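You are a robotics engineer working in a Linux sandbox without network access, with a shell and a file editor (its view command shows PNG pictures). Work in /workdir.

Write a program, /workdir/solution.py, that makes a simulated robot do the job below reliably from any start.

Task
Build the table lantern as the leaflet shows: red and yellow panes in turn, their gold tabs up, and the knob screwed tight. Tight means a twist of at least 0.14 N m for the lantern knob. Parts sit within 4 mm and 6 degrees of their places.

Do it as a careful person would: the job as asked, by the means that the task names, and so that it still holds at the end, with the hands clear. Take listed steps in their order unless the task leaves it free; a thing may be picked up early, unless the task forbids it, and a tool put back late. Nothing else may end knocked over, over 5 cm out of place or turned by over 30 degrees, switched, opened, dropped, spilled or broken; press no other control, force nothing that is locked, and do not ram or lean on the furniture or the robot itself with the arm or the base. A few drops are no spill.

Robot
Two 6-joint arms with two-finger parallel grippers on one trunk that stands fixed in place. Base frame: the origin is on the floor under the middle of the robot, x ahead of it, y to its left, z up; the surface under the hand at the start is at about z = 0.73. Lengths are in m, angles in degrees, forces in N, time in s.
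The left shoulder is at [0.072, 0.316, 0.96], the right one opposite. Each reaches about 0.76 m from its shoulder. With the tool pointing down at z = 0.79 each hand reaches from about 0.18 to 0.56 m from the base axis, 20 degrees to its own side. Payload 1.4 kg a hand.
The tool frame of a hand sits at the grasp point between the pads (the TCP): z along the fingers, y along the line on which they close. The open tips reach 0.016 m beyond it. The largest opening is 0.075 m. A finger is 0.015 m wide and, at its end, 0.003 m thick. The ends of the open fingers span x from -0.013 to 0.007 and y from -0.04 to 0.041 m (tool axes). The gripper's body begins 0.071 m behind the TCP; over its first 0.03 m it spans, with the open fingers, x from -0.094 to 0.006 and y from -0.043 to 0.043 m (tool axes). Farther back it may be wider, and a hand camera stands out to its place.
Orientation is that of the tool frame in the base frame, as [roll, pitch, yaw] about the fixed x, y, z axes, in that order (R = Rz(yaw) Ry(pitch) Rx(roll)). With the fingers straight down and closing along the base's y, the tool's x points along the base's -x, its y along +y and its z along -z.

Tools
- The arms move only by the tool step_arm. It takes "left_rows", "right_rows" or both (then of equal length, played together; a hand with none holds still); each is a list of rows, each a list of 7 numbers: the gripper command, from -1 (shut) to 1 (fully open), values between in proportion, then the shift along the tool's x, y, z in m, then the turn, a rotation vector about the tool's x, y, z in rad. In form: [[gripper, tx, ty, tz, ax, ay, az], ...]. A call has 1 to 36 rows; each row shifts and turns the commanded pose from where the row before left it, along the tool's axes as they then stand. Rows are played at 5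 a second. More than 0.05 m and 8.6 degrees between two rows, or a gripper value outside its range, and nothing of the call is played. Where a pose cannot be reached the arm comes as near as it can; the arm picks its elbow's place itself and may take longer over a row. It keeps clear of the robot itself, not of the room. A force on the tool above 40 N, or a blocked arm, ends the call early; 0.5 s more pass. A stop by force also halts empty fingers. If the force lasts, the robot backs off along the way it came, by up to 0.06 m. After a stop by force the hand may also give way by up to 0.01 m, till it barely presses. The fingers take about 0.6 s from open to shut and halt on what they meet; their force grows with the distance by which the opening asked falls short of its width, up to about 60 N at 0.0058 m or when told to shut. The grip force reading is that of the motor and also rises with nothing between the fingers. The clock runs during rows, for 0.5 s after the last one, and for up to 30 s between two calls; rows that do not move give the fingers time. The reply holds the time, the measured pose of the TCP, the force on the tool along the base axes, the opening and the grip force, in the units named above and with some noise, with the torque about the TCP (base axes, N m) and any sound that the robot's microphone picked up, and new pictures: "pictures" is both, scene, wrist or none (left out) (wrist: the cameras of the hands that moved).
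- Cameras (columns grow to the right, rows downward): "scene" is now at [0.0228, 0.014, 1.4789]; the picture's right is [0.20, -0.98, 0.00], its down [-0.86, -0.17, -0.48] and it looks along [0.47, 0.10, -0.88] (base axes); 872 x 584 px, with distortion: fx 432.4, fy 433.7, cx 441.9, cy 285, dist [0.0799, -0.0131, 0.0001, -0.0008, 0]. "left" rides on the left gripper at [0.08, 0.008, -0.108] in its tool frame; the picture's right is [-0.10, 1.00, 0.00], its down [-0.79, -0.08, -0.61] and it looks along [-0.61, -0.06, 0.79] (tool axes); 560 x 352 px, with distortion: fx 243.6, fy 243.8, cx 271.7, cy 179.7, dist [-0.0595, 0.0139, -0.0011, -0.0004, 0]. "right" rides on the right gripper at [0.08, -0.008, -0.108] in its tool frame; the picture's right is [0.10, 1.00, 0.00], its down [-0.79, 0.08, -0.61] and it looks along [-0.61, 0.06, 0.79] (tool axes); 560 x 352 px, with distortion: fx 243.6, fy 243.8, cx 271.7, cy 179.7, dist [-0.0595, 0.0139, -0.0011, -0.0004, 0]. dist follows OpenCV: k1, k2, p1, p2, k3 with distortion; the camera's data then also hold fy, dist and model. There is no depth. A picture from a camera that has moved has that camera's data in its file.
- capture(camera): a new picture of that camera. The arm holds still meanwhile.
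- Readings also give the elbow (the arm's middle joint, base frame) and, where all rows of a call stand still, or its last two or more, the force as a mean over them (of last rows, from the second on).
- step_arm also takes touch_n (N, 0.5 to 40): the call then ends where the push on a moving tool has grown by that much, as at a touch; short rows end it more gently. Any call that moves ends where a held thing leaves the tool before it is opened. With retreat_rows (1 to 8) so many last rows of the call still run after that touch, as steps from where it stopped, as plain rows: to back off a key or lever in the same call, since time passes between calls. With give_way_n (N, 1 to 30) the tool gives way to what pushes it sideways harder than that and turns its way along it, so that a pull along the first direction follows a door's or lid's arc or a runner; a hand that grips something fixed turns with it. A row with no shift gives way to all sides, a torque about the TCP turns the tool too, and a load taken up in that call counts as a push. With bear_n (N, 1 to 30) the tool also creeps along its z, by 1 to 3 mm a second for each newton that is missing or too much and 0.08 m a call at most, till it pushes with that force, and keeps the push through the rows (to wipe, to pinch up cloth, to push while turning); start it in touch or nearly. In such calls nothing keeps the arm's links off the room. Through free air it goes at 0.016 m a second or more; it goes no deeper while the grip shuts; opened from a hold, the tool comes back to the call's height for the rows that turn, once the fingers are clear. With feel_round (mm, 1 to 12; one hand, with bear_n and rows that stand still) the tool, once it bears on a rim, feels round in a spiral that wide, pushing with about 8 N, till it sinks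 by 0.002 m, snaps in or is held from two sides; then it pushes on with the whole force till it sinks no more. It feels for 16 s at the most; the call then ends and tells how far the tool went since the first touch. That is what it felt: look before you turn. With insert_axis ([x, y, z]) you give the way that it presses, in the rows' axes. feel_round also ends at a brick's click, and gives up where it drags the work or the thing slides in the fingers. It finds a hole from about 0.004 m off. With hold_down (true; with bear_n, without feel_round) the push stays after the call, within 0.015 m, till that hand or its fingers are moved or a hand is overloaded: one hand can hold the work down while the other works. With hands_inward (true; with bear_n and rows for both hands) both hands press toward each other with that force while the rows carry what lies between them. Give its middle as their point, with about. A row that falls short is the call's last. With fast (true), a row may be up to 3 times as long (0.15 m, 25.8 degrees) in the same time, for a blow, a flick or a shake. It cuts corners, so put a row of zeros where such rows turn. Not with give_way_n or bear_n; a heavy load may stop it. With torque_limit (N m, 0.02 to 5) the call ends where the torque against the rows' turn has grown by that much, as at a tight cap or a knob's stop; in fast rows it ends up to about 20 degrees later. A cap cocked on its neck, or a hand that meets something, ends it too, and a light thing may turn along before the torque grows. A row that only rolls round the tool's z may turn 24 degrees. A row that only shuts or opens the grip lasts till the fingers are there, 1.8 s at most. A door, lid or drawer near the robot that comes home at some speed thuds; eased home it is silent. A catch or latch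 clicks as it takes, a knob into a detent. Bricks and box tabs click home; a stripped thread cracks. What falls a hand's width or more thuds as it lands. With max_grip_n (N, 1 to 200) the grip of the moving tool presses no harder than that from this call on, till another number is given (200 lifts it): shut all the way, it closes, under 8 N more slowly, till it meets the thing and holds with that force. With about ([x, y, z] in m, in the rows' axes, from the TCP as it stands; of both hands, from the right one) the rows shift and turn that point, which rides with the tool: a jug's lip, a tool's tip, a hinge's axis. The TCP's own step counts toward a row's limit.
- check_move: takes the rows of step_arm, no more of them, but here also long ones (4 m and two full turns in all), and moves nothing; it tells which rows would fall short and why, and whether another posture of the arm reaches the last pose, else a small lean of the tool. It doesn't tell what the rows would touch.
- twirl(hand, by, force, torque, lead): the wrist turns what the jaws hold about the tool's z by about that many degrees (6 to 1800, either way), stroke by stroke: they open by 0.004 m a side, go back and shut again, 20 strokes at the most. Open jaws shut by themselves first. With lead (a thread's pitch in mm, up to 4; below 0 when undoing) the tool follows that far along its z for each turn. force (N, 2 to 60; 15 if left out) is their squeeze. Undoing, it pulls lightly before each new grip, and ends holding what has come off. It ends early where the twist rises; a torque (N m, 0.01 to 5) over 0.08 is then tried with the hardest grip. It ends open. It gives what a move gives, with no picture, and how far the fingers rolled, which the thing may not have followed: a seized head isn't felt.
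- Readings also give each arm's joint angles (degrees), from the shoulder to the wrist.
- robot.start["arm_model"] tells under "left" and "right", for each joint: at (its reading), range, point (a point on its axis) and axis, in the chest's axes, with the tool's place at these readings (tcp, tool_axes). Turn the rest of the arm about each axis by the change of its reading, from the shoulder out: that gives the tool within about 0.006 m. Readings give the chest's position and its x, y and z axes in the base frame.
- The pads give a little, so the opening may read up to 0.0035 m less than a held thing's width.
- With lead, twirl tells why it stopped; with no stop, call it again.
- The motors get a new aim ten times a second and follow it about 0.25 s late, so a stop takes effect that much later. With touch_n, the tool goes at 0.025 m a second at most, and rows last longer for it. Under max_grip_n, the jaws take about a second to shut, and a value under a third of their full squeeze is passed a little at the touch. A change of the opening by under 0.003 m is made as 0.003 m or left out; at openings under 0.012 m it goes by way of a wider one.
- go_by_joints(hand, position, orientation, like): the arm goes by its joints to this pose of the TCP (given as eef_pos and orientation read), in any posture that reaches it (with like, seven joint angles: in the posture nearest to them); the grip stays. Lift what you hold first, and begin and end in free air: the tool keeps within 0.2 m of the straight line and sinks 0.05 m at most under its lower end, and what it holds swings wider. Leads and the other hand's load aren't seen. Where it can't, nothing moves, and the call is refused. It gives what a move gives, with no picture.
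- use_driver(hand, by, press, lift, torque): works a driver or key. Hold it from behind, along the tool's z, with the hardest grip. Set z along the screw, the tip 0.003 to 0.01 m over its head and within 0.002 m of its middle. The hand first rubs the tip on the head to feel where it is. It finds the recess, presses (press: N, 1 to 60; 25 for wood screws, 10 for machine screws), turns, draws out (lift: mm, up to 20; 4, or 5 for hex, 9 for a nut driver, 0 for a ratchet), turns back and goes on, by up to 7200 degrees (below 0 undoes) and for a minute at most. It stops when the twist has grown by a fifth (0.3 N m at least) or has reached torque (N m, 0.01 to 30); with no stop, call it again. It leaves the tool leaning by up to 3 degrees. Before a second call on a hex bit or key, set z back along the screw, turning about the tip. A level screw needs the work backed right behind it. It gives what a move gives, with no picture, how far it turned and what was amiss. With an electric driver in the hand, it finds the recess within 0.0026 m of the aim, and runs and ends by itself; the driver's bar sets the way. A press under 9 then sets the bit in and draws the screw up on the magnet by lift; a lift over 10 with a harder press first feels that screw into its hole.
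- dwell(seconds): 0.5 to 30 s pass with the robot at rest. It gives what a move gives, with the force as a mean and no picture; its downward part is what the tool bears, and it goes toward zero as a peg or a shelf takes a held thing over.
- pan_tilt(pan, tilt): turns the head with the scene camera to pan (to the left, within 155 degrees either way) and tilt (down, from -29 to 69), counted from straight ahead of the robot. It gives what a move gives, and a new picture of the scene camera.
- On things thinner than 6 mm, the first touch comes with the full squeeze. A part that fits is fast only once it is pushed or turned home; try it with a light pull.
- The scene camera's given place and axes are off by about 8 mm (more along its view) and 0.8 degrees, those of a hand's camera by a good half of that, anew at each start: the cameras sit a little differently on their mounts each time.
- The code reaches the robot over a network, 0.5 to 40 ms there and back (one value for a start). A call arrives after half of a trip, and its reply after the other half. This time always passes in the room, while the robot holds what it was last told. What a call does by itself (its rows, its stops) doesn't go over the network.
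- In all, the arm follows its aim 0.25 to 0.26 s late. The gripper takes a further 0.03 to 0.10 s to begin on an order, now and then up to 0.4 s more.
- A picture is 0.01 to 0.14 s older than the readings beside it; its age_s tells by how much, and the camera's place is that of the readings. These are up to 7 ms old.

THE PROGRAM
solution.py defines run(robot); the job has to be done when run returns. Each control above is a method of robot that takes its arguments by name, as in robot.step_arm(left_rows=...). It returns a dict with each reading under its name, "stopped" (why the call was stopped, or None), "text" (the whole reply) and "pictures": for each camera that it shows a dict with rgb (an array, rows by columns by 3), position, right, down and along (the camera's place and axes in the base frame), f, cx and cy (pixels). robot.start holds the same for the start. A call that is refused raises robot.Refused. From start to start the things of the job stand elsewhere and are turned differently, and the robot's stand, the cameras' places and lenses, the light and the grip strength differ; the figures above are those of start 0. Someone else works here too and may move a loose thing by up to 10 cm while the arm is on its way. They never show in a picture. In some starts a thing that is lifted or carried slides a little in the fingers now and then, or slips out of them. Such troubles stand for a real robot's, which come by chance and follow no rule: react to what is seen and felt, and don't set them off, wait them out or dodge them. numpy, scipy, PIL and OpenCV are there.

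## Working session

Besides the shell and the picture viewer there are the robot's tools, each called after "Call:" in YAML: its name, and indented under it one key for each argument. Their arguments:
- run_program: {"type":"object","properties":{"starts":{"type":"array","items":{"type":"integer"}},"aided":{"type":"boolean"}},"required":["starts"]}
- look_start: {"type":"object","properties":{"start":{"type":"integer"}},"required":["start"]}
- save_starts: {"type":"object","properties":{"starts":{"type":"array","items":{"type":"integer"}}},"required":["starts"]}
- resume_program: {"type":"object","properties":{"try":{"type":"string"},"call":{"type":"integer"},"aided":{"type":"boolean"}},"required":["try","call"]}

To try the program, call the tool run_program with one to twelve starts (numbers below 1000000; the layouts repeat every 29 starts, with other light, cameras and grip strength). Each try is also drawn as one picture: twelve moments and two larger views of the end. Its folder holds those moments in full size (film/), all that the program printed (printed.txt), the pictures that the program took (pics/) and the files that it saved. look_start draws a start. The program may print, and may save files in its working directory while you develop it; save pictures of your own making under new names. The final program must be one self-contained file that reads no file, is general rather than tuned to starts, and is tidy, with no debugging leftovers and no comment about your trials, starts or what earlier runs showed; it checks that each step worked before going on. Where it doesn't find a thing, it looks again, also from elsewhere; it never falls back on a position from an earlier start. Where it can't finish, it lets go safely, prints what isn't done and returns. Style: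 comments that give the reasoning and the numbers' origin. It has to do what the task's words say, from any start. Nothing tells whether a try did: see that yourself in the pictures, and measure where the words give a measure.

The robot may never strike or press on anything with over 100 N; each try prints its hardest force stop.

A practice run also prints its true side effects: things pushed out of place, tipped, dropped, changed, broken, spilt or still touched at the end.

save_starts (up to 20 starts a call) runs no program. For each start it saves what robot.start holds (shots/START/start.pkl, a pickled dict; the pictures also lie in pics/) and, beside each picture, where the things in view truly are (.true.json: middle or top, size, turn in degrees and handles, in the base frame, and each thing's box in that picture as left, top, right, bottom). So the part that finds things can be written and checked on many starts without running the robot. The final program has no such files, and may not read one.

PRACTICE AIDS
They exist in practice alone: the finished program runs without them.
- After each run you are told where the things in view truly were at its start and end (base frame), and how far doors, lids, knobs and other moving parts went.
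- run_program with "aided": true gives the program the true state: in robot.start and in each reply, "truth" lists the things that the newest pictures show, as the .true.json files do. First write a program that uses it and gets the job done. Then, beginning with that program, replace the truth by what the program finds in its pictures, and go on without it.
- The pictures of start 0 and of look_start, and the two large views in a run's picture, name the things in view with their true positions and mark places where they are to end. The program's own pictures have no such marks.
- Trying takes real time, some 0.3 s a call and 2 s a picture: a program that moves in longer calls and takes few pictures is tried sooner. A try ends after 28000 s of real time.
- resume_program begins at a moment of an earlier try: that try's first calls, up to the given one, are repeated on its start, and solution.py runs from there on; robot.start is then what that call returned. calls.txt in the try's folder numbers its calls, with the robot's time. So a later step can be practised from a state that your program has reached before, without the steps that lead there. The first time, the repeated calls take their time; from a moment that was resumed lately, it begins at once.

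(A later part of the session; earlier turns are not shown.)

View /workdir/runs/046_start169/pics/692_scene.png

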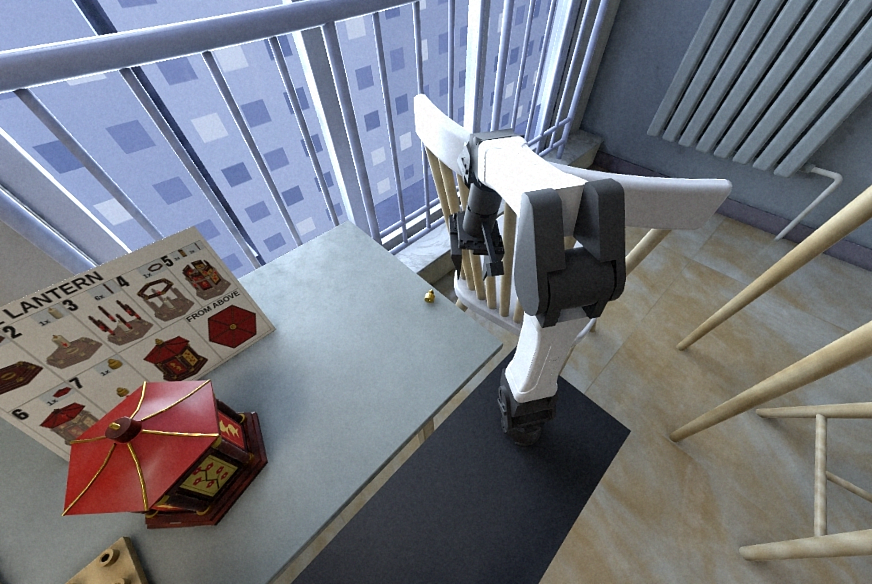

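View /workdir/runs/046_start169/pics/693_scene.png

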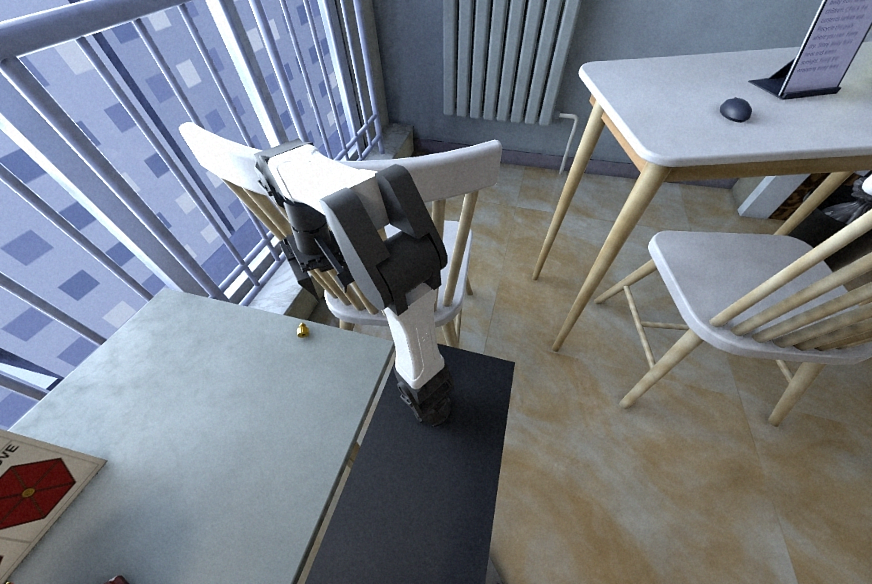

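```bash
cd /workdir; cat src/i_moves.py; cat runs/046_start169/printed.txt
```

```text
# ---------------------------------------------------------------- moving

class Obstacles:
    """Points to keep clear of: where they truly are, and for the robot's own parts also where its readings put them."""

    def __init__(self):
        self.true = self.as_read = np.zeros((1, 3))

    def add(self, bodies, as_read=()):
        """Takes in (shape, pose) pairs."""
        self.true = np.vstack([self.true] + [apply(T, shape.skin) for shape, T in bodies])
        self.as_read = np.vstack([self.as_read] + [apply(T, shape.skin) for shape, T in as_read])

    def add_arm(self, arm, q, gap=None):
        self.add(arm.bodies(q, gap), arm.bodies(q, gap, as_read=True))


class Moves(Eyes):
    """Brings the hands to true poses, through friction and sag, and clear of all that is known."""

    def __init__(self, robot):
        super().__init__(robot)
        self.random = np.random.default_rng(0)

    def note(self, arm, reply, path=()):
        """Takes in the readings after a move along a path of joint angles."""
        for each in self.arms:
            q = each.linkage.joints(read_pose(reply, each.side))
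            each.moved([*path[:-1], q] if each is arm else [q])
            each.gap, each.twist = reply[each.side + '_finger_gap'], reply[each.side + '_wrist_torque'][2]
        thing = self.held(arm)
        if thing and abs(arm.gap - arm.span) > 3.2 * MM:
            thing.lose()
            arm.weight = 0.0
            raise Trouble('the %s slipped out of the fingers' % thing.name)

    def play(self, arm, aims, path=(), **options):
        """Commands joint angles, one set to a row; a step that is too long for a row is split."""
        rows = []
        for T in arm.linkage.tool(np.array(aims)):
            way = step_between(arm.command, T)
            count = int(max(np.linalg.norm(way[:3]) / 0.048, np.linalg.norm(way[3:]) / (8.4 * DEG))) + 1
            for left in range(count, 0, -1):
                # Rounded as the robot reads it, lest its sum of the rows and ours drift apart.
                step = (step_between(arm.command, T) / left).round(4)
                rows.append([float(arm.grip), *step.tolist()])
                arm.command = nudge(arm.command, step)
        for first in range(0, len(rows), 36):
            reply = self.robot.step_arm(**{arm.side + '_rows': rows[first:first + 36]}, **options)
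            if reply['stopped'] or 'out of reach' in reply['text']:
                arm.command = read_pose(reply, arm.side)
                self.note(arm, reply)
                raise Trouble(reply['stopped'] or 'the %s arm fell short' % arm.side)
        self.note(arm, reply, path)

    def follow(self, arm, path):
        """Leads the joints along a list of readings, each by as much as friction and load hold it back.

        A joint that is to stay is aimed at the middle of its friction, where it does not creep.
        Returns how far each joint fell short, and how far it last ran one way.
        """
        anchor, aims, run = arm.q, [], np.zeros(6)
        for q in path:
            step = np.where(np.abs(q - anchor) > 0.07 * DEG, q - anchor, 0)
            run = np.where(step * run < 0, 0, run) + step
            anchor = anchor + step
            lead = np.where(run > 0, arm.lead[1], np.where(run < 0, arm.lead[0], arm.lead.mean(axis=0)))
            # Tiny moves meet less of the friction.
            lead = lead * (1 - np.array([.5, 0, .4, .6, .4, .4]) * np.exp(-np.abs(run) / (0.25 * DEG)))
            aims.append(np.clip(anchor + lead * arm.friction(q) + arm.weight * arm.sag(q), Linkage.LOW, Linkage.HIGH))
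        self.play(arm, aims + aims[-1:], path)
        return anchor - arm.q, run

    @staticmethod
    def adapt(arm, short, run):
        """Learns from how far the joints fell short after a move through free air."""
        for way, moved in enumerate([run < -1 * DEG, run > 1 * DEG]):
            arm.lead[way] += 0.2 * np.clip(short, -0.4 * DEG, 0.4 * DEG) * moved

    def trace(self, arm, poses):
        """Moves the tool through true poses, of which the first is about the present one."""
        path = arm.joints_for(poses)
        if arm.linkage.room(path[1:]).min() < -1 * DEG:
            raise Trouble('out of reach of the %s arm' % arm.side)
        travel = np.where(np.abs(path[-1] - arm.q) > 0.1 * DEG, np.sign(path[-1] - path[-2]), arm.travel)
        return self.follow(arm, list(arm.joints_for(poses[1:], travel)))

    def line(self, arm, T, pace=10 * MM, free=True):
        """Moves the tool straight to a true pose, by `pace` a row; not free: it may bear on something."""
        start = arm.world()
        way = gap_between(start, T)
        count = int(max(np.linalg.norm(way[:3]) / pace, np.linalg.norm(way[3:]) / (3 * DEG))) + 1
        outcome = self.trace(arm, np.array([pose(start[:3, 3] + share * way[:3], rot(share * way[3:]) @ start[:3, :3])
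                                            for share in np.arange(count + 1) / count]))
        if free:
            self.adapt(arm, *outcome)

    def settle(self, arm, T, points, tolerance, slack=Z):
        """Corrects until points that ride on the tool stand where pose T would put them, less exactly along `slack`.

        A joint that is moved comes to rest some 0.15 degrees off at random, so each correction
        uses only those joints that gain more than they spoil.
        """
        weights, damping, extra = np.eye(3) - 0.7 * np.outer(slack, slack), 0.06 ** 2 * len(points), np.zeros(6)
        for attempt in range(12):
            now = apply(arm.world(), points)
            miss = ((apply(T, points) - now) @ weights).ravel()
            if np.abs(miss).max() < tolerance * (1 + 0.08 * attempt):
                return
            _, pivots, axes = arm.linkage.frames(arm.q)
            levers = (np.cross(axes[:, None], now - pivots[:, None]) @ weights).reshape(6, -1).T
            options = []
            for used in list(itertools.product([0, 1], repeat=6))[1:]:
                A = levers * used
                step = np.linalg.solve(A.T @ A + damping * np.eye(6), A.T @ miss)
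                cost = np.sum((miss - A @ step) ** 2) + np.sum((0.1 * DEG * A) ** 2) + damping * step @ step
                options.append((cost, step))
            step = min(options, key=lambda option: option[0])[1]
            sense = np.sign(step)
            step = step + arm.bent(arm.q) - arm.bent(arm.q, np.where(sense, sense, arm.travel))
            step += sense * 0.07 * DEG * (np.abs(step) < 0.07 * DEG)
            before, extra = arm.q, extra * (extra * sense > 0)
            self.follow(arm, [before + step + extra])
            # A joint that stuck is asked for more the next time.
            extra = np.where(np.abs(arm.q - before) < 0.3 * np.abs(step), extra + 0.15 * DEG * sense, 0)

    def relax(self, arm):
        """Takes the strain off the joints where they stand."""
        self.follow(arm, [arm.q])

    def open_jaws(self, arm, opening):
        grip = 2 * opening / JAW_SPAN - 1
        if grip != arm.grip:
            arm.grip = grip
            self.play(arm, [arm.linkage.joints(arm.command)] * 2)

    def shut_jaws(self, arm, squeeze):
        arm.grip = -1.0
        self.play(arm, [arm.linkage.joints(arm.command)] * 3, max_grip_n=squeeze)

    def sync(self, arm):
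        """Makes the robot's commanded pose the present one, which rows then count from; False if it refuses."""
        T = arm.linkage.tool(arm.q)
        place, angles = T[:3, 3].round(4), Rotation.from_matrix(T[:3, :3]).as_euler('xyz', degrees=True).round(1)
        try:
            reply = self.robot.go_by_joints(hand=arm.side, position=place.tolist(), orientation=angles.tolist())
        except self.robot.Refused:
            return False
        arm.command = euler_pose(place, angles)
        self.note(arm, reply)
        return True

    # ------------------------------------------------------------ finding a way

    def fixtures(self, skip=()):
        """The robot's trunk and all things at rest but those in `skip`."""
        fixed = Obstacles()
        fixed.add([(self.TRUNK, self.trunk())], [(self.TRUNK, EYE)])
        fixed.add([(thing.shape, thing.world()) for thing in self.resting() if thing not in skip])
        return fixed

    def obstacles(self, arm):
        """All that this arm must not touch."""
        other, obstacles = self.other(arm), self.fixtures()
        obstacles.add_arm(other, other.q)
        obstacles.add([(thing.shape, thing.world()) for thing in self.things if thing.parent is other])
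        return obstacles

    def clearance(self, arm, q, obstacles, gap=None, laden=True):
        """Distance of the arm and its load from the obstacles, the table and the furniture beside it, up to 60 mm."""
        bodies, as_read, thing = arm.bodies(q, gap), arm.bodies(q, gap, as_read=True), self.held(arm)
        # The robot guards its own parts by its readings, errors and all, and stops some 4 mm short of them.
        # That distance is known exactly, so it counts double.
        least = 2 * (nearest(as_read, obstacles.as_read, 34 * MM) - 4 * MM)
        for jaws, wrist, upper, *_ in (bodies, as_read) if q[2] > 120 * DEG else ():
            # Folded so far, the hand nears its own upper arm.
            hand = np.vstack([apply(T, shape.skin[::3]) for shape, T in (jaws, wrist)])
            own = nearest([upper], hand, 10 * MM) - 3 * MM
            least = least if own > 0 else min(least, own)
        if thing and laden:
            load = bodies[0][1] @ thing.T
            least = nearest(bodies[2:4], apply(load, thing.shape.skin), least)
            bodies.append((thing.shape, load))
        corners = np.vstack([apply(T, shape.corners) for shape, T in bodies])
        beside = TABLE_SIZE[1] / 2 + 0.1 - np.abs(corners[:, 1] - self.table[1, 3]).max()
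        return nearest(bodies, obstacles.true, min(least, corners[:, 2].min() - TABLE, beside))

    @staticmethod
    def between(arm, a, b):
        """Readings from a to b, at most 25 mm and 5 degrees apart at the tool."""
        T = arm.linkage.tool(np.linspace(a, b, 21))
        turns = Rotation.from_matrix(T[1:, :3, :3] @ T[:-1, :3, :3].transpose(0, 2, 1)).magnitude()
        shifts = np.linalg.norm(np.diff(T[:, :3, 3], axis=0), axis=1)
        count = 20 * max(shifts.max() / (25 * MM), turns.max() / (5 * DEG))
        return list(np.linspace(a, b, int(count) + 2)[1:])

    def route(self, arm, goal):
        """Readings that lead to the goal clear of everything: straight in the joints, or by raised poses."""
        obstacles, ends = self.obstacles(arm), [arm.q, goal]
        margins = [(self.clearance(arm, q, obstacles) - 2 * MM, arm.world(q)[:3, 3]) for q in ends]

        def free(a, b):
            # On the move the tool is up to 15 mm off its way; near the ends the way may be as tight as they are.
            for q in self.between(arm, a, b):
                here = arm.world(q)[:3, 3]
                needed = min(22 * MM, *(margin + 0.1 * np.linalg.norm(here - place) for margin, place in margins))
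                if self.clearance(arm, q, obstacles) < needed:
                    return False
            return True

        # Chains of stops grow from both ends in turn, upward at first and ever more at random, until two meet.
        random, trees = self.random, [[[q]] for q in ends]
        for attempt in range(300):
            side = attempt % 2
            chain = trees[side][-1]
            for other in sorted(trees[1 - side], key=len)[:4]:
                if free(chain[-1], other[-1]):
                    stops = (other + chain[::-1]) if side else (chain + other[::-1])
                    return [q for a, b in zip(stops, stops[1:]) for q in self.between(arm, a, b) + [b]]
            tree, wild = trees[1 - side], min(1, attempt / 12)
            for _ in range(30):
                chain = tree[random.integers(len(tree))]
                T = arm.world(chain[-1])
                T = pose(T[:3, 3] + random.uniform(0.02, 0.1) * Z + wild * (random.normal(0, 0.04, 3) - 0.02 * X),
                         rot(wild * random.normal(0, 0.15, 3)) @ T[:3, :3])
                q = arm.joints_for(T)
                if arm.linkage.room(q) > 2 * DEG and T[2, 3] < 1.25 and free(chain[-1], q):
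                    tree.append(chain + [q])
                    break
        raise Trouble('no free way for the %s arm' % arm.side)

    def travel(self, arm, T):
        q = arm.joints_for(T)
        if arm.linkage.room(q) < -1 * DEG:
            raise Trouble('out of reach of the %s arm' % arm.side)
        self.adapt(arm, *self.follow(arm, self.route(arm, q)))

    def back_off(self, arm):
        """Lifts the hand straight up, as far as it can, until it and its load are clear of the parts."""
        fixed = self.fixtures()
        for _ in range(7):
            T = raised(arm.world(), 30 * MM)
            gains = self.clearance(arm, arm.q, fixed) < 12 * MM and T[2, 3] < 1.08
            if gains and arm.linkage.room(arm.joints_for(T)) > 0:
                self.line(arm, T, 5 * MM, free=False)

    def park(self, arm):
        """Folds the arm away, more or less far if it or its load needs the room."""
        obstacles = self.obstacles(arm)
        options = [arm.berth + ahead * DEG * np.array([0, 1, -.7, -.3, 0, 0]) for ahead in (0, -15, 15, 30)]
        q = max(options, key=lambda q: min(self.clearance(arm, q, obstacles), 25 * MM))
        if np.abs(arm.q - q).max() > 3 * DEG:
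            self.follow(arm, self.route(arm, q))

    # ------------------------------------------------------------ posting a hand's camera

    def watch(self, arm, target, dip, across=None, busy=None, wanted=()):
        """Posts an idle arm where its camera sees a place from about `dip` above; False if it cannot.

        across: a heading that the line of sight should cross; busy: the room that the other arm will need;
        wanted: points that should not be hidden.
        """
        tools = [arm.world()]
        for facing, slope, distance in itertools.product(AROUND, (-25, -15, -5, 5, 15), np.arange(0.23, 0.5, 0.05)):
            down = dip + slope * DEG
            sight = np.cos(down) * heading(facing * DEG) - np.sin(down) * Z
            # The camera sees past the fingers best some 18 degrees off the tool's axis.
            tools.append(grasp(target - distance * sight, facing * DEG, 72 * DEG - down) @ pose(-arm.mount[:3, 3]))
        tools = np.array(tools)
        q, cameras = arm.joints_for(tools), tools @ arm.mount
        sights = target - cameras[:, :3, 3]
        # Near is sharp; the elbow should stay over the robot's own platform; staying put saves a move.
        merits = -2 * np.abs(np.linalg.norm(sights, axis=1) - 0.27) - 0.7 * np.abs(np.arcsin(-unit(sights)[:, 2]) - dip)
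        merits -= 0.3 * np.maximum(np.sign(arm.linkage.base[1]) * q[:, 0], 0) + 0.3 * np.maximum(-q[:, 1], 0)
        if across is not None:
            merits += np.abs(np.sin(np.arctan2(sights[:, 1], sights[:, 0]) - across))
        x, y, z = apply(inv(cameras[0]), target)
        merits[0] += 0.12 if abs(x) < 0.35 * z and -0.55 * z < y < -0.1 * z and z < 0.5 else -np.inf
        merits[arm.linkage.room(q) < 3 * DEG] = -np.inf
        obstacles, busy = self.obstacles(arm), busy or Obstacles()
        screens = Group([(thing.shape, thing.world()) for thing in self.resting()] + [(self.TRUNK, self.trunk())])
        best, best_merit = None, -np.inf
        for each in np.argsort(-merits):
            if merits[each] <= best_merit:
                break
            # What stands within a hand's breadth of the target belongs to the view.
            points = np.array([target - 0.13 * unit(sights[each]), *wanted])
            blocked, *hidden = screens.hides(points, cameras[each, :3, 3], 3 * MM)
            merit = merits[each] - 0.6 * sum(hidden) / max(len(hidden), 1)
            if not blocked and merit > best_merit:
                # The other arm gets a wider berth than things at rest; an arm that stays put is surer of its place.
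                room = min(self.clearance(arm, q[each], obstacles, JAW_SPAN) + 15 * MM,
                           self.clearance(arm, q[each], busy, JAW_SPAN))
                if room > (40 if each else 33) * MM:
                    best, best_merit = each, merit
        if best is None:
            return False
        if best:
            self.travel(arm, tools[best])
        self.open_jaws(arm, JAW_SPAN)
        return True

    def peer(self, target, dip=55 * DEG, across=None):
        """Looks down on a place with the nearest idle hand that can, and checks all that shows."""
        for arm in sorted(self.arms, key=lambda arm: np.linalg.norm(arm.linkage.base - target)):
            if not self.held(arm) and self.watch(arm, target, dip, across):
                view = self.picture(arm.camera)
                self.survey(view, arm.camera)
                return view, arm.camera
        return None
time_s: 1139.4
left_eef_pos: [0.2019, 0.4415, 1.0636]
left_orientation: [-179.8, 25.0, -135.0]
left_contact_force: [-0.1, -0.3, 0.2]
left_wrist_torque: [-0.02, 0.01, -0.04]
left_finger_gap: 0.075
left_grasp_force: 0.0
left_joint angles: [-45.2, -25.2, 0.0, 105.3, 74.9, 89.7, -0.2]
left_elbow: [-0.0049, 0.2341, 1.1989]
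right_eef_pos: [0.2997, -0.418, 0.9887]
right_orientation: [174.1, 1.8, 134.5]
right_contact_force: [0.1, -0.6, 0.7]
right_wrist_torque: [0.04, 0.07, -0.02]
right_finger_gap: 0.0496
right_grasp_force: 0.1
right_joint angles: [-31.8, 5.1, 0.0, 97.2, 74.5, 84.7, 13.8]
right_elbow: [0.0969, -0.3229, 1.223]
right joints allow a turn about the tool's z of: [110.0, -140.0]
the right forearm leant on something, up to 20 N
chest position: [0.0001, 0.0001, 0.9601]
chest axes: [[1.0, 0.0, 0.0], [0.0, 1.0, 0.0], [0.0, 0.0, 1.0]]
head pan, tilt: [0.0, 58.0]
stops so far: 1
stopped in row 15 (right hand): the arm was blocked; the commanded pose is now the measured one
time_s: 1140.9
left_eef_pos: [0.2019, 0.4415, 1.0636]
left_orientation: [-179.8, 25.0, -135.0]
left_contact_force: [-0.5, 0.0, 1.0]
left_wrist_torque: [0.0, -0.02, 0.03]
left_finger_gap: 0.075
left_grasp_force: 0.1
left_joint angles: [-45.2, -25.2, 0.0, 105.3, 74.9, 89.7, -0.2]
left_elbow: [-0.0049, 0.2341, 1.1989]
right_eef_pos: [0.2998, -0.4178, 0.9886]
right_orientation: [174.1, 1.8, 134.5]
right_contact_force: [-0.8, 0.4, 1.3]
right_wrist_torque: [0.03, 0.03, -0.02]
right_finger_gap: 0.0496
right_grasp_force: 0.0
right_joint angles: [-31.7, 5.1, 0.0, 97.2, 74.5, 84.7, 13.8]
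right_elbow: [0.0969, -0.3229, 1.223]
chest position: [0.0001, 0.0001, 0.9601]
chest axes: [[1.0, 0.0, 0.0], [0.0, 1.0, 0.0], [0.0, 0.0, 1.0]]
head pan, tilt: [-45.0, 49.9]
stops so far: 1
time_s: 1142.3
left_eef_pos: [0.2019, 0.4415, 1.0636]
left_orientation: [-179.8, 25.0, -135.0]
left_contact_force: [-0.4, 0.5, 1.1]
left_wrist_torque: [0.02, 0.03, 0.01]
left_finger_gap: 0.075
left_grasp_force: 0.0
left_joint angles: [-45.2, -25.2, 0.0, 105.3, 74.9, 89.7, -0.2]
left_elbow: [-0.0049, 0.2341, 1.1989]
right_eef_pos: [0.2997, -0.4178, 0.9886]
right_orientation: [174.1, 1.7, 134.5]
right_contact_force: [0.0, 0.8, 0.7]
right_wrist_torque: [0.06, 0.03, 0.01]
right_finger_gap: 0.0496
right_grasp_force: 0.1
right_joint angles: [-31.7, 5.1, 0.0, 97.2, 74.5, 84.7, 13.8]
right_elbow: [0.0969, -0.3229, 1.223]
chest position: [0.0001, 0.0001, 0.9601]
chest axes: [[1.0, 0.0, 0.0], [0.0, 1.0, 0.0], [0.0, 0.0, 1.0]]
head pan, tilt: [-75.0, 49.9]
stops so far: 1
```

View /workdir/runs/046_start169/pics/694_right.png

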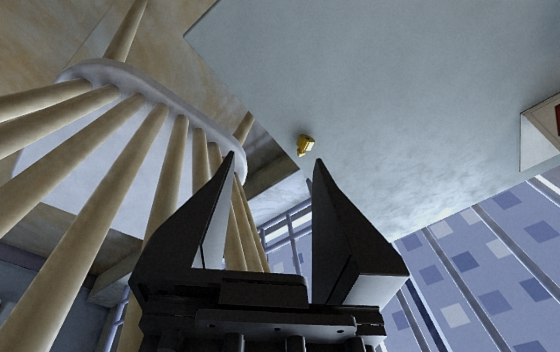

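```bash
cd /workdir; cat runs/046_start169/pics/69*.json; echo; ls runs/045_start169 runs/045_start169/pics | head -30; cat src/g_arm.py; sed -n 620,660p runs/045_start169/calls.txt | cut -c1-200
```

```text
{"position": [0.0133, -0.0592, 1.4943], "right": [-0.7069, -0.7073, 0.0], "down": [-0.5411, 0.5408, -0.644], "along": [0.4555, -0.4552, -0.765], "f": 332.9, "cx": 441.9, "cy": 285.0, "fy": 333.9, "dist": [0.0799, -0.0131, 0.0001, -0.0008, 0], "model": "radial", "age_s": 0.022}{"position": [-0.0243, -0.0809, 1.4943], "right": [-0.9658, -0.2593, 0.0], "down": [-0.1984, 0.7388, -0.644], "along": [0.167, -0.622, -0.765], "f": 332.9, "cx": 441.9, "cy": 285.0, "fy": 333.9, "dist": [0.0799, -0.0131, 0.0001, -0.0008, 0], "model": "radial", "age_s": 0.019}{"position": [0.2282, -0.3721, 1.0931], "right": [0.6351, 0.7662, 0.0984], "down": [0.5473, -0.5362, 0.6426], "along": [0.5451, -0.3541, -0.7599], "f": 243.6, "cx": 271.7, "cy": 179.7, "fy": 243.8, "dist": [-0.0595, 0.0139, -0.0011, -0.0004, 0], "model": "radial", "age_s": 0.026}
runs/045_start169:
calls.txt
film
film.png
pics
printed.txt
solution.py

runs/045_start169/pics:
000_left.json
000_left.png
000_right.json
000_right.png
000_scene.json
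000_scene.png
008_scene.json
008_scene.png
011_left.json
011_left.png
014_left.json
014_left.png
020_right.json
020_right.png
023_right.json
023_right.png
031_left.json
031_left.png
033_left.json
033_left.png
040_right.json


# ---------------------------------------------------------------- the arms

def euler_pose(place, angles):
    return pose(place, Rotation.from_euler('xyz', angles, degrees=True).as_matrix())


def read_pose(reply, side):
    return euler_pose(reply[side + '_eef_pos'], reply[side + '_orientation'])


class Arm:
    """An arm as it truly stands, given its readings and the errors learnt so far."""

    # Errors of the six joints, in degrees: prior mean and spread, from fits of pictures to readings.
    # The rows multiply: 1, the gravity torque (N m), its sign, the last direction of travel, and 1
    # again for a rest that holds only while the posture changes little.
    ERRORS = np.array([[0, 0, 0, 1.5, 0, 0], [0, .047, .02, .35, .6, 0], [0, 0, 0, .1, .1, 0],
                       [-.15, -.045, 0, -.03, -.06, -.07], [0, 0, 0, 0, 0, 0]]) * DEG
    SPREADS = np.array([[.7, .7, .7, 2.2, 2.2, 2.2], [0, .03, .04, .2, .4, 0], [0, 0, 0, .1, .1, .05],
                        [.05, .04, .03, .04, .05, .06], [.08, .08, .08, .12, .15, .15]]) * DEG
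    MASSES = [0, 1.3, 0.9, 0.45, 0.4, 0.7]      # kg, carried beyond each joint
    STIFFNESS = np.array([80, 80, 110, 14, 10, 10])      # N m / rad, from pressing on the table
    LINKS = [link_shape(264, 38, 38), link_shape(252, 35, 70), link_shape(74, 35, 98)]
    WRIST = wrist_shape()

    def __init__(self, belief, start, side):
        self.belief, self.side = belief, side
        self.linkage = Linkage(start, side)
        self.base = Thing(belief, 'base', T=pose(self.linkage.base + mm(5, 0, 0), -0.6 * DEG * Y),
                          cover=doubt([6, 4, 4], [.4, .6, .3]))
        self.errors = self.ERRORS.copy()
        belief.enrol(self, np.diag(self.SPREADS.ravel() ** 2))
        self.command = read_pose(start, side)
        self.q = self.linkage.joints(self.command)
        self.gap, self.grip, self.twist = start[side + '_finger_gap'], 1.0, 0.0
        self.travel = np.zeros(6)
        self.holding, self.span, self.weight = None, 0.0, 0.0       # a held thing's Grip, the gap on it, its weight
        # How far the command has to lead a joint that moves backward or forward; refined in use.
        self.lead = np.array([[-.25, -.6, -.58, -.46, -.38, -.4], [.25, .47, .5, .38, .38, .4]]) * DEG
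        # Folded over its own base, an arm hides nothing from the head and keeps off the furniture beside it.
        self.berth = np.array([45 * np.sign(self.linkage.base[1]), -25, 105, 75, 0, 0]) * DEG
        self.mount = inv(self.command) @ View(start['pictures'][side]).read
        self.camera = Thing(belief, side, parent=self, T=self.mount, cover=doubt([3, 2.5, 4.5], 0.35))

    def factors(self, q, travel):
        T, points, axes = self.linkage.frames(q)
        ends = np.concatenate([points[..., 1:, :], T[..., None, :3, 3]], axis=-2)
        moments = (points + ends) / 2 * np.c_[self.MASSES]
        carried = np.c_[np.cumsum(self.MASSES[::-1])[::-1]]
        beyond = np.cumsum(moments[..., ::-1, :], axis=-2)[..., ::-1, :] - points * carried
        torque = (np.cross(beyond, -9.81 * Z) * axes).sum(axis=-1)
        return np.stack(np.broadcast_arrays(1.0, torque, np.tanh(torque / 0.05), travel, 1.0), axis=-2)

    def bent(self, q, travel=None):
        """True joint angles for read ones."""
        return q + (self.factors(q, self.travel if travel is None else travel) * self.errors).sum(axis=-2)

    def sag(self, q):
        """The joints' give under each newton that hangs from the tool, with the sign that makes up for it."""
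        T, points, axes = self.linkage.frames(q)
        return np.cross(axes, T[:3, 3] - points)[:, 2] / self.STIFFNESS

    def friction(self, q):
        """Each joint's friction against its usual one: the shoulder's grows with the torque on it, some 5.5 N m."""
        torque = abs(self.factors(q, self.travel)[1, 1]) + self.weight * abs(self.sag(q)[1]) * self.STIFFNESS[1]
        return np.array([1, (2.1 + torque) / 7.6, 1, 1, 1, 1])

    def stoop(self, place):
        """The change of the joints, by the shoulder alone, that lowers a place by 1 m; and the way that it takes."""
        _, points, axes = self.linkage.frames(self.q)
        way = np.cross(axes[1], place - points[1])
        return -np.eye(6)[1] / way[2], unit(way)

    def shift(self):
        return self.base.T @ pose(-self.linkage.base)

    def world(self, q=None):
        return self.shift() @ self.linkage.tool(self.bent(self.q if q is None else q))

    def joints_for(self, T, travel=None):
        """The readings at which the tool is truly at T (... x 4 x 4)."""
        q = true = self.linkage.joints(inv(self.shift()) @ T)
        for _ in range(2):
            q = q + true - self.bent(q, travel)
        return q

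    def jacobian(self):
        _, points, axes = self.linkage.frames(self.bent(self.q))
        twists = adjoint(self.shift()) @ np.c_[np.cross(points, axes), axes].T
        J = self.base.jacobian()
        J[:, self.block] = np.hstack([twists * factor for factor in self.factors(self.q, self.travel)])
        return J

    def correct(self, step):
        self.errors = self.errors + step.reshape(self.errors.shape)

    def moved(self, path):
        """Takes note of joint readings passed on the way, the last being the present one."""
        change = np.linalg.norm(path[-1] - self.q)
        for q in path:
            self.travel = np.clip(self.travel + (q - self.q) / (0.25 * DEG), -1, 1)
            self.q = q
        kept, rest = np.exp(-change / (40 * DEG)), slice(self.block.stop - 6, self.block.stop)
        self.errors[-1] *= kept
        self.belief.cover[rest] *= kept
        self.belief.cover[:, rest] *= kept
        self.belief.loosen(rest, np.diag(self.SPREADS[-1] ** 2) * (1 - kept ** 2))

    def bodies(self, q=None, gap=None, as_read=False):
        """(shape, pose) of the jaws, the wrist and the three links: in the room, or where the readings put them."""
        q = self.q if q is None else q
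        T, points, axes = self.linkage.frames(q if as_read else self.bent(q))
        places = [T, T]
        for a, b in zip(points[1:4], points[2:5]):
            places.append(pose(a, np.c_[np.cross(axes[1], unit(b - a)), axes[1], unit(b - a)]))
        shapes = [jaw_shape(round((self.gap if gap is None else gap) / MM)), self.WRIST] + self.LINKS
        return list(zip(shapes, places if as_read else self.shift() @ places))
620 1096.9 s step_arm
621 1097.0 s capture
622 1097.0 s capture
623 1097.0 s capture
624 1100.1 s step_arm
625 1101.2 s step_arm
626 1103.2 s step_arm
627 1103.2 s capture
628 1103.3 s capture
629 1103.3 s capture
630 1105.7 s capture
631 1114.8 s step_arm
632 1115.9 s step_arm
633 1116.0 s capture
634 1122.0 s step_arm
635 1123.6 s step_arm
636 1127.4 s step_arm
637 1127.4 s capture
638 1128.5 s go_by_joints
639 1134.4 s step_arm
640 1135.1 s go_by_joints
641 1139.4 s step_arm
642 1140.1 s go_by_joints
643 1142.5 s step_arm
644 1143.2 s go_by_joints
645 1143.4 s capture
646 1147.0 s capture
647 1152.6 s step_arm
648 1153.7 s step_arm
649 1153.7 s capture
650 1161.5 s step_arm
651 1162.7 s step_arm
652 1165.8 s step_arm
653 1165.8 s capture
654 1167.4 s step_arm
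655 1167.4 s capture
656 1169.5 s step_arm
657 1170.5 s step_arm
658 1172.6 s step_arm
659 1175.3 s step_arm
660 1184.4 s step_arm
```

```bash
cd /workdir; cat dev/sim.py | head -150; grep -n "self.table\b\|self.table\[" src/* ; grep -n "clearance(" src/*
```

```text
# kinematic dry run of the job's planning with perfect eyes
import sys; sys.path.insert(0,'/workdir/dev')
from lib import *
import traceback
GUARD=int(os.environ.get('GUARD',0)); ERR=int(os.environ.get('ERR',0))
V=int(os.environ.get('V',0))
if os.environ.get('HOOKS'):
    os.makedirs('/tmp/hk',exist_ok=True); os.chdir('/tmp/hk'); exec(open('/workdir/dev/hooks.py').read()); checkpoint=lambda job:0
class Bot:
    class Refused(Exception): pass
    def __init__(s,start):
        s.start=start; s.T={k:read_pose(start,k) for k in('left','right')}; s.gap={k:0.075 for k in s.T}; s.t=0; s.n=0; s.pics=0; s.twist=0.1; s.low=np.ones(2)
    def reply(s):
        r={'stopped':None,'text':''}; s.n+=1
        for k,T in s.T.items():
            r[k+'_eef_pos']=T[:3,3]; r[k+'_orientation']=Rotation.from_matrix(T[:3,:3]).as_euler('xyz',degrees=True); r[k+'_finger_gap']=s.gap[k]; r[k+'_wrist_torque']=[0,0,s.twist]; r[k+'_contact_force']=[0,0,0]
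        return r
    def go_by_joints(s,**k): return s.reply()
    def step_arm(s,**kw):
        for k in s.T:
            for row in kw.get(k+'_rows',[]):
                assert np.linalg.norm(row[1:4])<=0.05 and np.linalg.norm(row[4:])<=8.6*DEG
                s.T[k]=nudge(s.T[k],np.array(row[1:])); s.t+=0.2
                if GUARD:
                    a=s.job.arms[k=='right']; o=s.job.other(a)
                    if getattr(s,'oq',None) is not o.q: s.oq=o.q; s.op=np.vstack([apply(T,sh.skin) for sh,T in o.bodies(as_read=True)])
                    B=a.bodies(a.linkage.joints(s.T[k]),as_read=True)
                    d=[nearest(B,s.op,0.06),nearest(B,s.job.TRUNK.skin,0.06)]; s.low=np.minimum(s.low,d)
                    if V and min(d)<0.008: print('      GUARD',k,(np.array(d)/MM).round(),[f.name for f in traceback.extract_stack()[-9:-2]],(a.linkage.joints(s.T[k])/DEG).round(),(o.q/DEG).round())
                if row[0]>-1: s.gap[k]=(row[0]+1)/2*0.075
                elif 'max_grip_n' in kw: s.gap[k]=s.width-0.0012
        s.t+=0.5
        return s.reply()
Arm.sag=lambda s,q:np.zeros(6)
class Sim(Job):
    def __init__(c,s):
        b=Bot(shot(s))
        if os.environ.get('HOOKS'): REC[0]=Rec(b); REC[0].log.append(('',{},b.reply()))
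        super().__init__(b); c.s=s; c.notes=[]; c.strokes=0; b.job=c; rng=np.random.default_rng(s+1000*ERR)
        for a in c.arms: a.lead*=0; a.errors*=0; a.base.T=pose(mm(float(os.environ.get('SH',0)),0,float(os.environ.get('SZ',0))))@a.base.T
        for a in c.arms if ERR else []:
            a.errors[:2]=(Arm.ERRORS+Arm.SPREADS*rng.normal(size=(5,6)))[:2]; a.base.T=pose(mm(6,4,4)*rng.normal(size=3))@a.base.T
    def reveal(c):
        F=pickle.load(open('/workdir/view/found/t%d.pkl'%c.s,'rb')); c.table=F[0][2]
        for t,(n,lost,T) in zip(c.things,F[1:]):
            if lost: T=pose([0.19,0.06,TABLE],90*DEG*Z)@lying(14,18)
            if t.parent is None: t.lay(T,1,1)
        for p,y in zip(sorted(c.panes,key=lambda p:p.world()[0,3]),(0,1,1,0,0,1)): p.tints=[y]*30
    def find_table(c): c.reveal()
    def adapt(c,*a): pass
    def see_fingers(c,*a): pass
    def picture(c,cam): c.robot.pics+=1
    def survey(c,*a): return []
    def find(c,*a): return True
    def locate(c,v,t): return True
    def take(c,t,plan,*a):
        c.robot.width=plan.grip.width; T=t.world()@plan.hold
        c.say('take',t.name,plan.arm.side,'w%.0f'%(plan.grip.width/MM),'tilt %.0f'%(180-tilt_of(T)/DEG),'room %.0f'%(plan.arm.linkage.room(plan.arm.joints_for(T))/DEG),'clear %.1f'%(c.clearance(plan.arm,plan.arm.joints_for(T),c.fixtures([t]),plan.grip.opening)/MM))
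        super().take(t,plan,*a)
    def say(c,*a):
        if V: print('   %4.0fs cpu %3.0f'%(c.robot.t,time.process_time()-c.t0),*a,flush=True)
    def insert(c,t,base,seat):
        a=t.parent; q=a.joints_for(raised(base.world()@seat,t.kind.joint.rest)@inv(t.T)); room=min(a.linkage.room(a.joints_for(raised(base.world()@seat,h)@inv(t.T))) for h in c.heights(t))
        cl=c.clearance(a,q,c.fixtures(),a.holding.opening,False)/MM
        c.say('  insert room %.0f clear %.1f'%(room/DEG,cl))
        c.notes.append('%s%s%.0f/%.0f'%(t.name[:2],a.side[0].upper(),180-tilt_of(a.world(q))/DEG,room/DEG)+('!%.1f'%cl if cl<2 else ''))
        super().insert(t,base,seat)
    def put_down(c,t,goal):
        c.notes.append('[%s->%s]'%(t.name,(goal[:2,3]/MM).round().astype(int))); c.say('  put down',goal[:3,3]); super().put_down(t,goal)
    def watch(c,arm,*a,**k):
        q=arm.q; r=super().watch(arm,*a,**k)
        if not r: c.notes.append('(blind)')
        if not r or np.abs(arm.q-q).max()>0.01: c.say('  watch',arm.side,r,(arm.q/DEG).round(),'d %.2f'%np.linalg.norm(arm.camera.world()[:3,3]-a[0]))
        return r
    def convenience(c,feet):
        r=super().convenience(feet)
        if len(feet)==1: c.notes.append('foot%s conv %.1f'%((feet[0,:2,3]/MM).round().astype(int),r[0]/DEG))
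        else: c.notes.append('best %.1f of %d'%(r.max()/DEG,len(r)))
        return r
    def shut_jaws(c,arm,sq):
        if c.knob.fitted:
            c.robot.width=0.028; c.strokes+=1
            if c.strokes==1: c.notes.append('screw%s %.0f'%(arm.side[0].upper(),c.stroke(arm,c.knob.world()[None,:3,3])[1][0]/DEG))
            if c.strokes>1: c.robot.twist=0.5
        super().shut_jaws(arm,sq)
if __name__=='__main__':
  for s in map(int,sys.argv[1:]):
    c=Sim(s); c.t0=time.process_time()
    try: c.build(); c.finish()
    except Trouble as e: c.notes.append('GAVE UP %s %s'%(e,c.undone()))
    print(s,(c.robot.low/MM).round(),'sim %.0f cpu %.0f calls %d pics %d'%(c.robot.t,time.process_time()-c.t0,c.robot.n,c.robot.pics),' '.join(c.notes),flush=True)
src/h_eyes.py:92:        self.table = pose([0.55, 0, TABLE])     # the middle of its top
src/h_eyes.py:239:        self.table = flat(view.read @ best.pose())
src/h_eyes.py:245:        return apply(self.table, np.stack(np.broadcast_arrays(x[:, None], y, 0), axis=-1).reshape(-1, 3))
src/h_eyes.py:257:        search = Search(view, camera.world(), self.table, self.grid(7 * MM, 0), self.hiders(camera, family))
src/i_moves.py:187:        beside = TABLE_SIZE[1] / 2 + 0.1 - np.abs(corners[:, 1] - self.table[1, 3]).max()
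src/j_hands.py:110:        on_top = (np.abs(apply(inv(self.table), rims)[..., :2]) < TABLE_SIZE / 2 - 10 * MM).all(axis=(1, 2))
src/i_moves.py:171:    def clearance(self, arm, q, obstacles, gap=None, laden=True):
src/i_moves.py:202:        margins = [(self.clearance(arm, q, obstacles) - 2 * MM, arm.world(q)[:3, 3]) for q in ends]
src/i_moves.py:209:                if self.clearance(arm, q, obstacles) < needed:
src/i_moves.py:245:            gains = self.clearance(arm, arm.q, fixed) < 12 * MM and T[2, 3] < 1.08
src/i_moves.py:253:        q = max(options, key=lambda q: min(self.clearance(arm, q, obstacles), 25 * MM))
src/i_moves.py:294:                room = min(self.clearance(arm, q[each], obstacles, JAW_SPAN) + 15 * MM,
src/i_moves.py:295:                           self.clearance(arm, q[each], busy, JAW_SPAN))
src/j_hands.py:60:            rooms = [self.clearance(arm, arm.joints_for(thing.world() @ hold), robot, grip.opening, False)
src/j_hands.py:81:                rooms[key] = min(self.clearance(arm, arm.joints_for(backed(tool, h)), obstacles[arm], opening, False)
```

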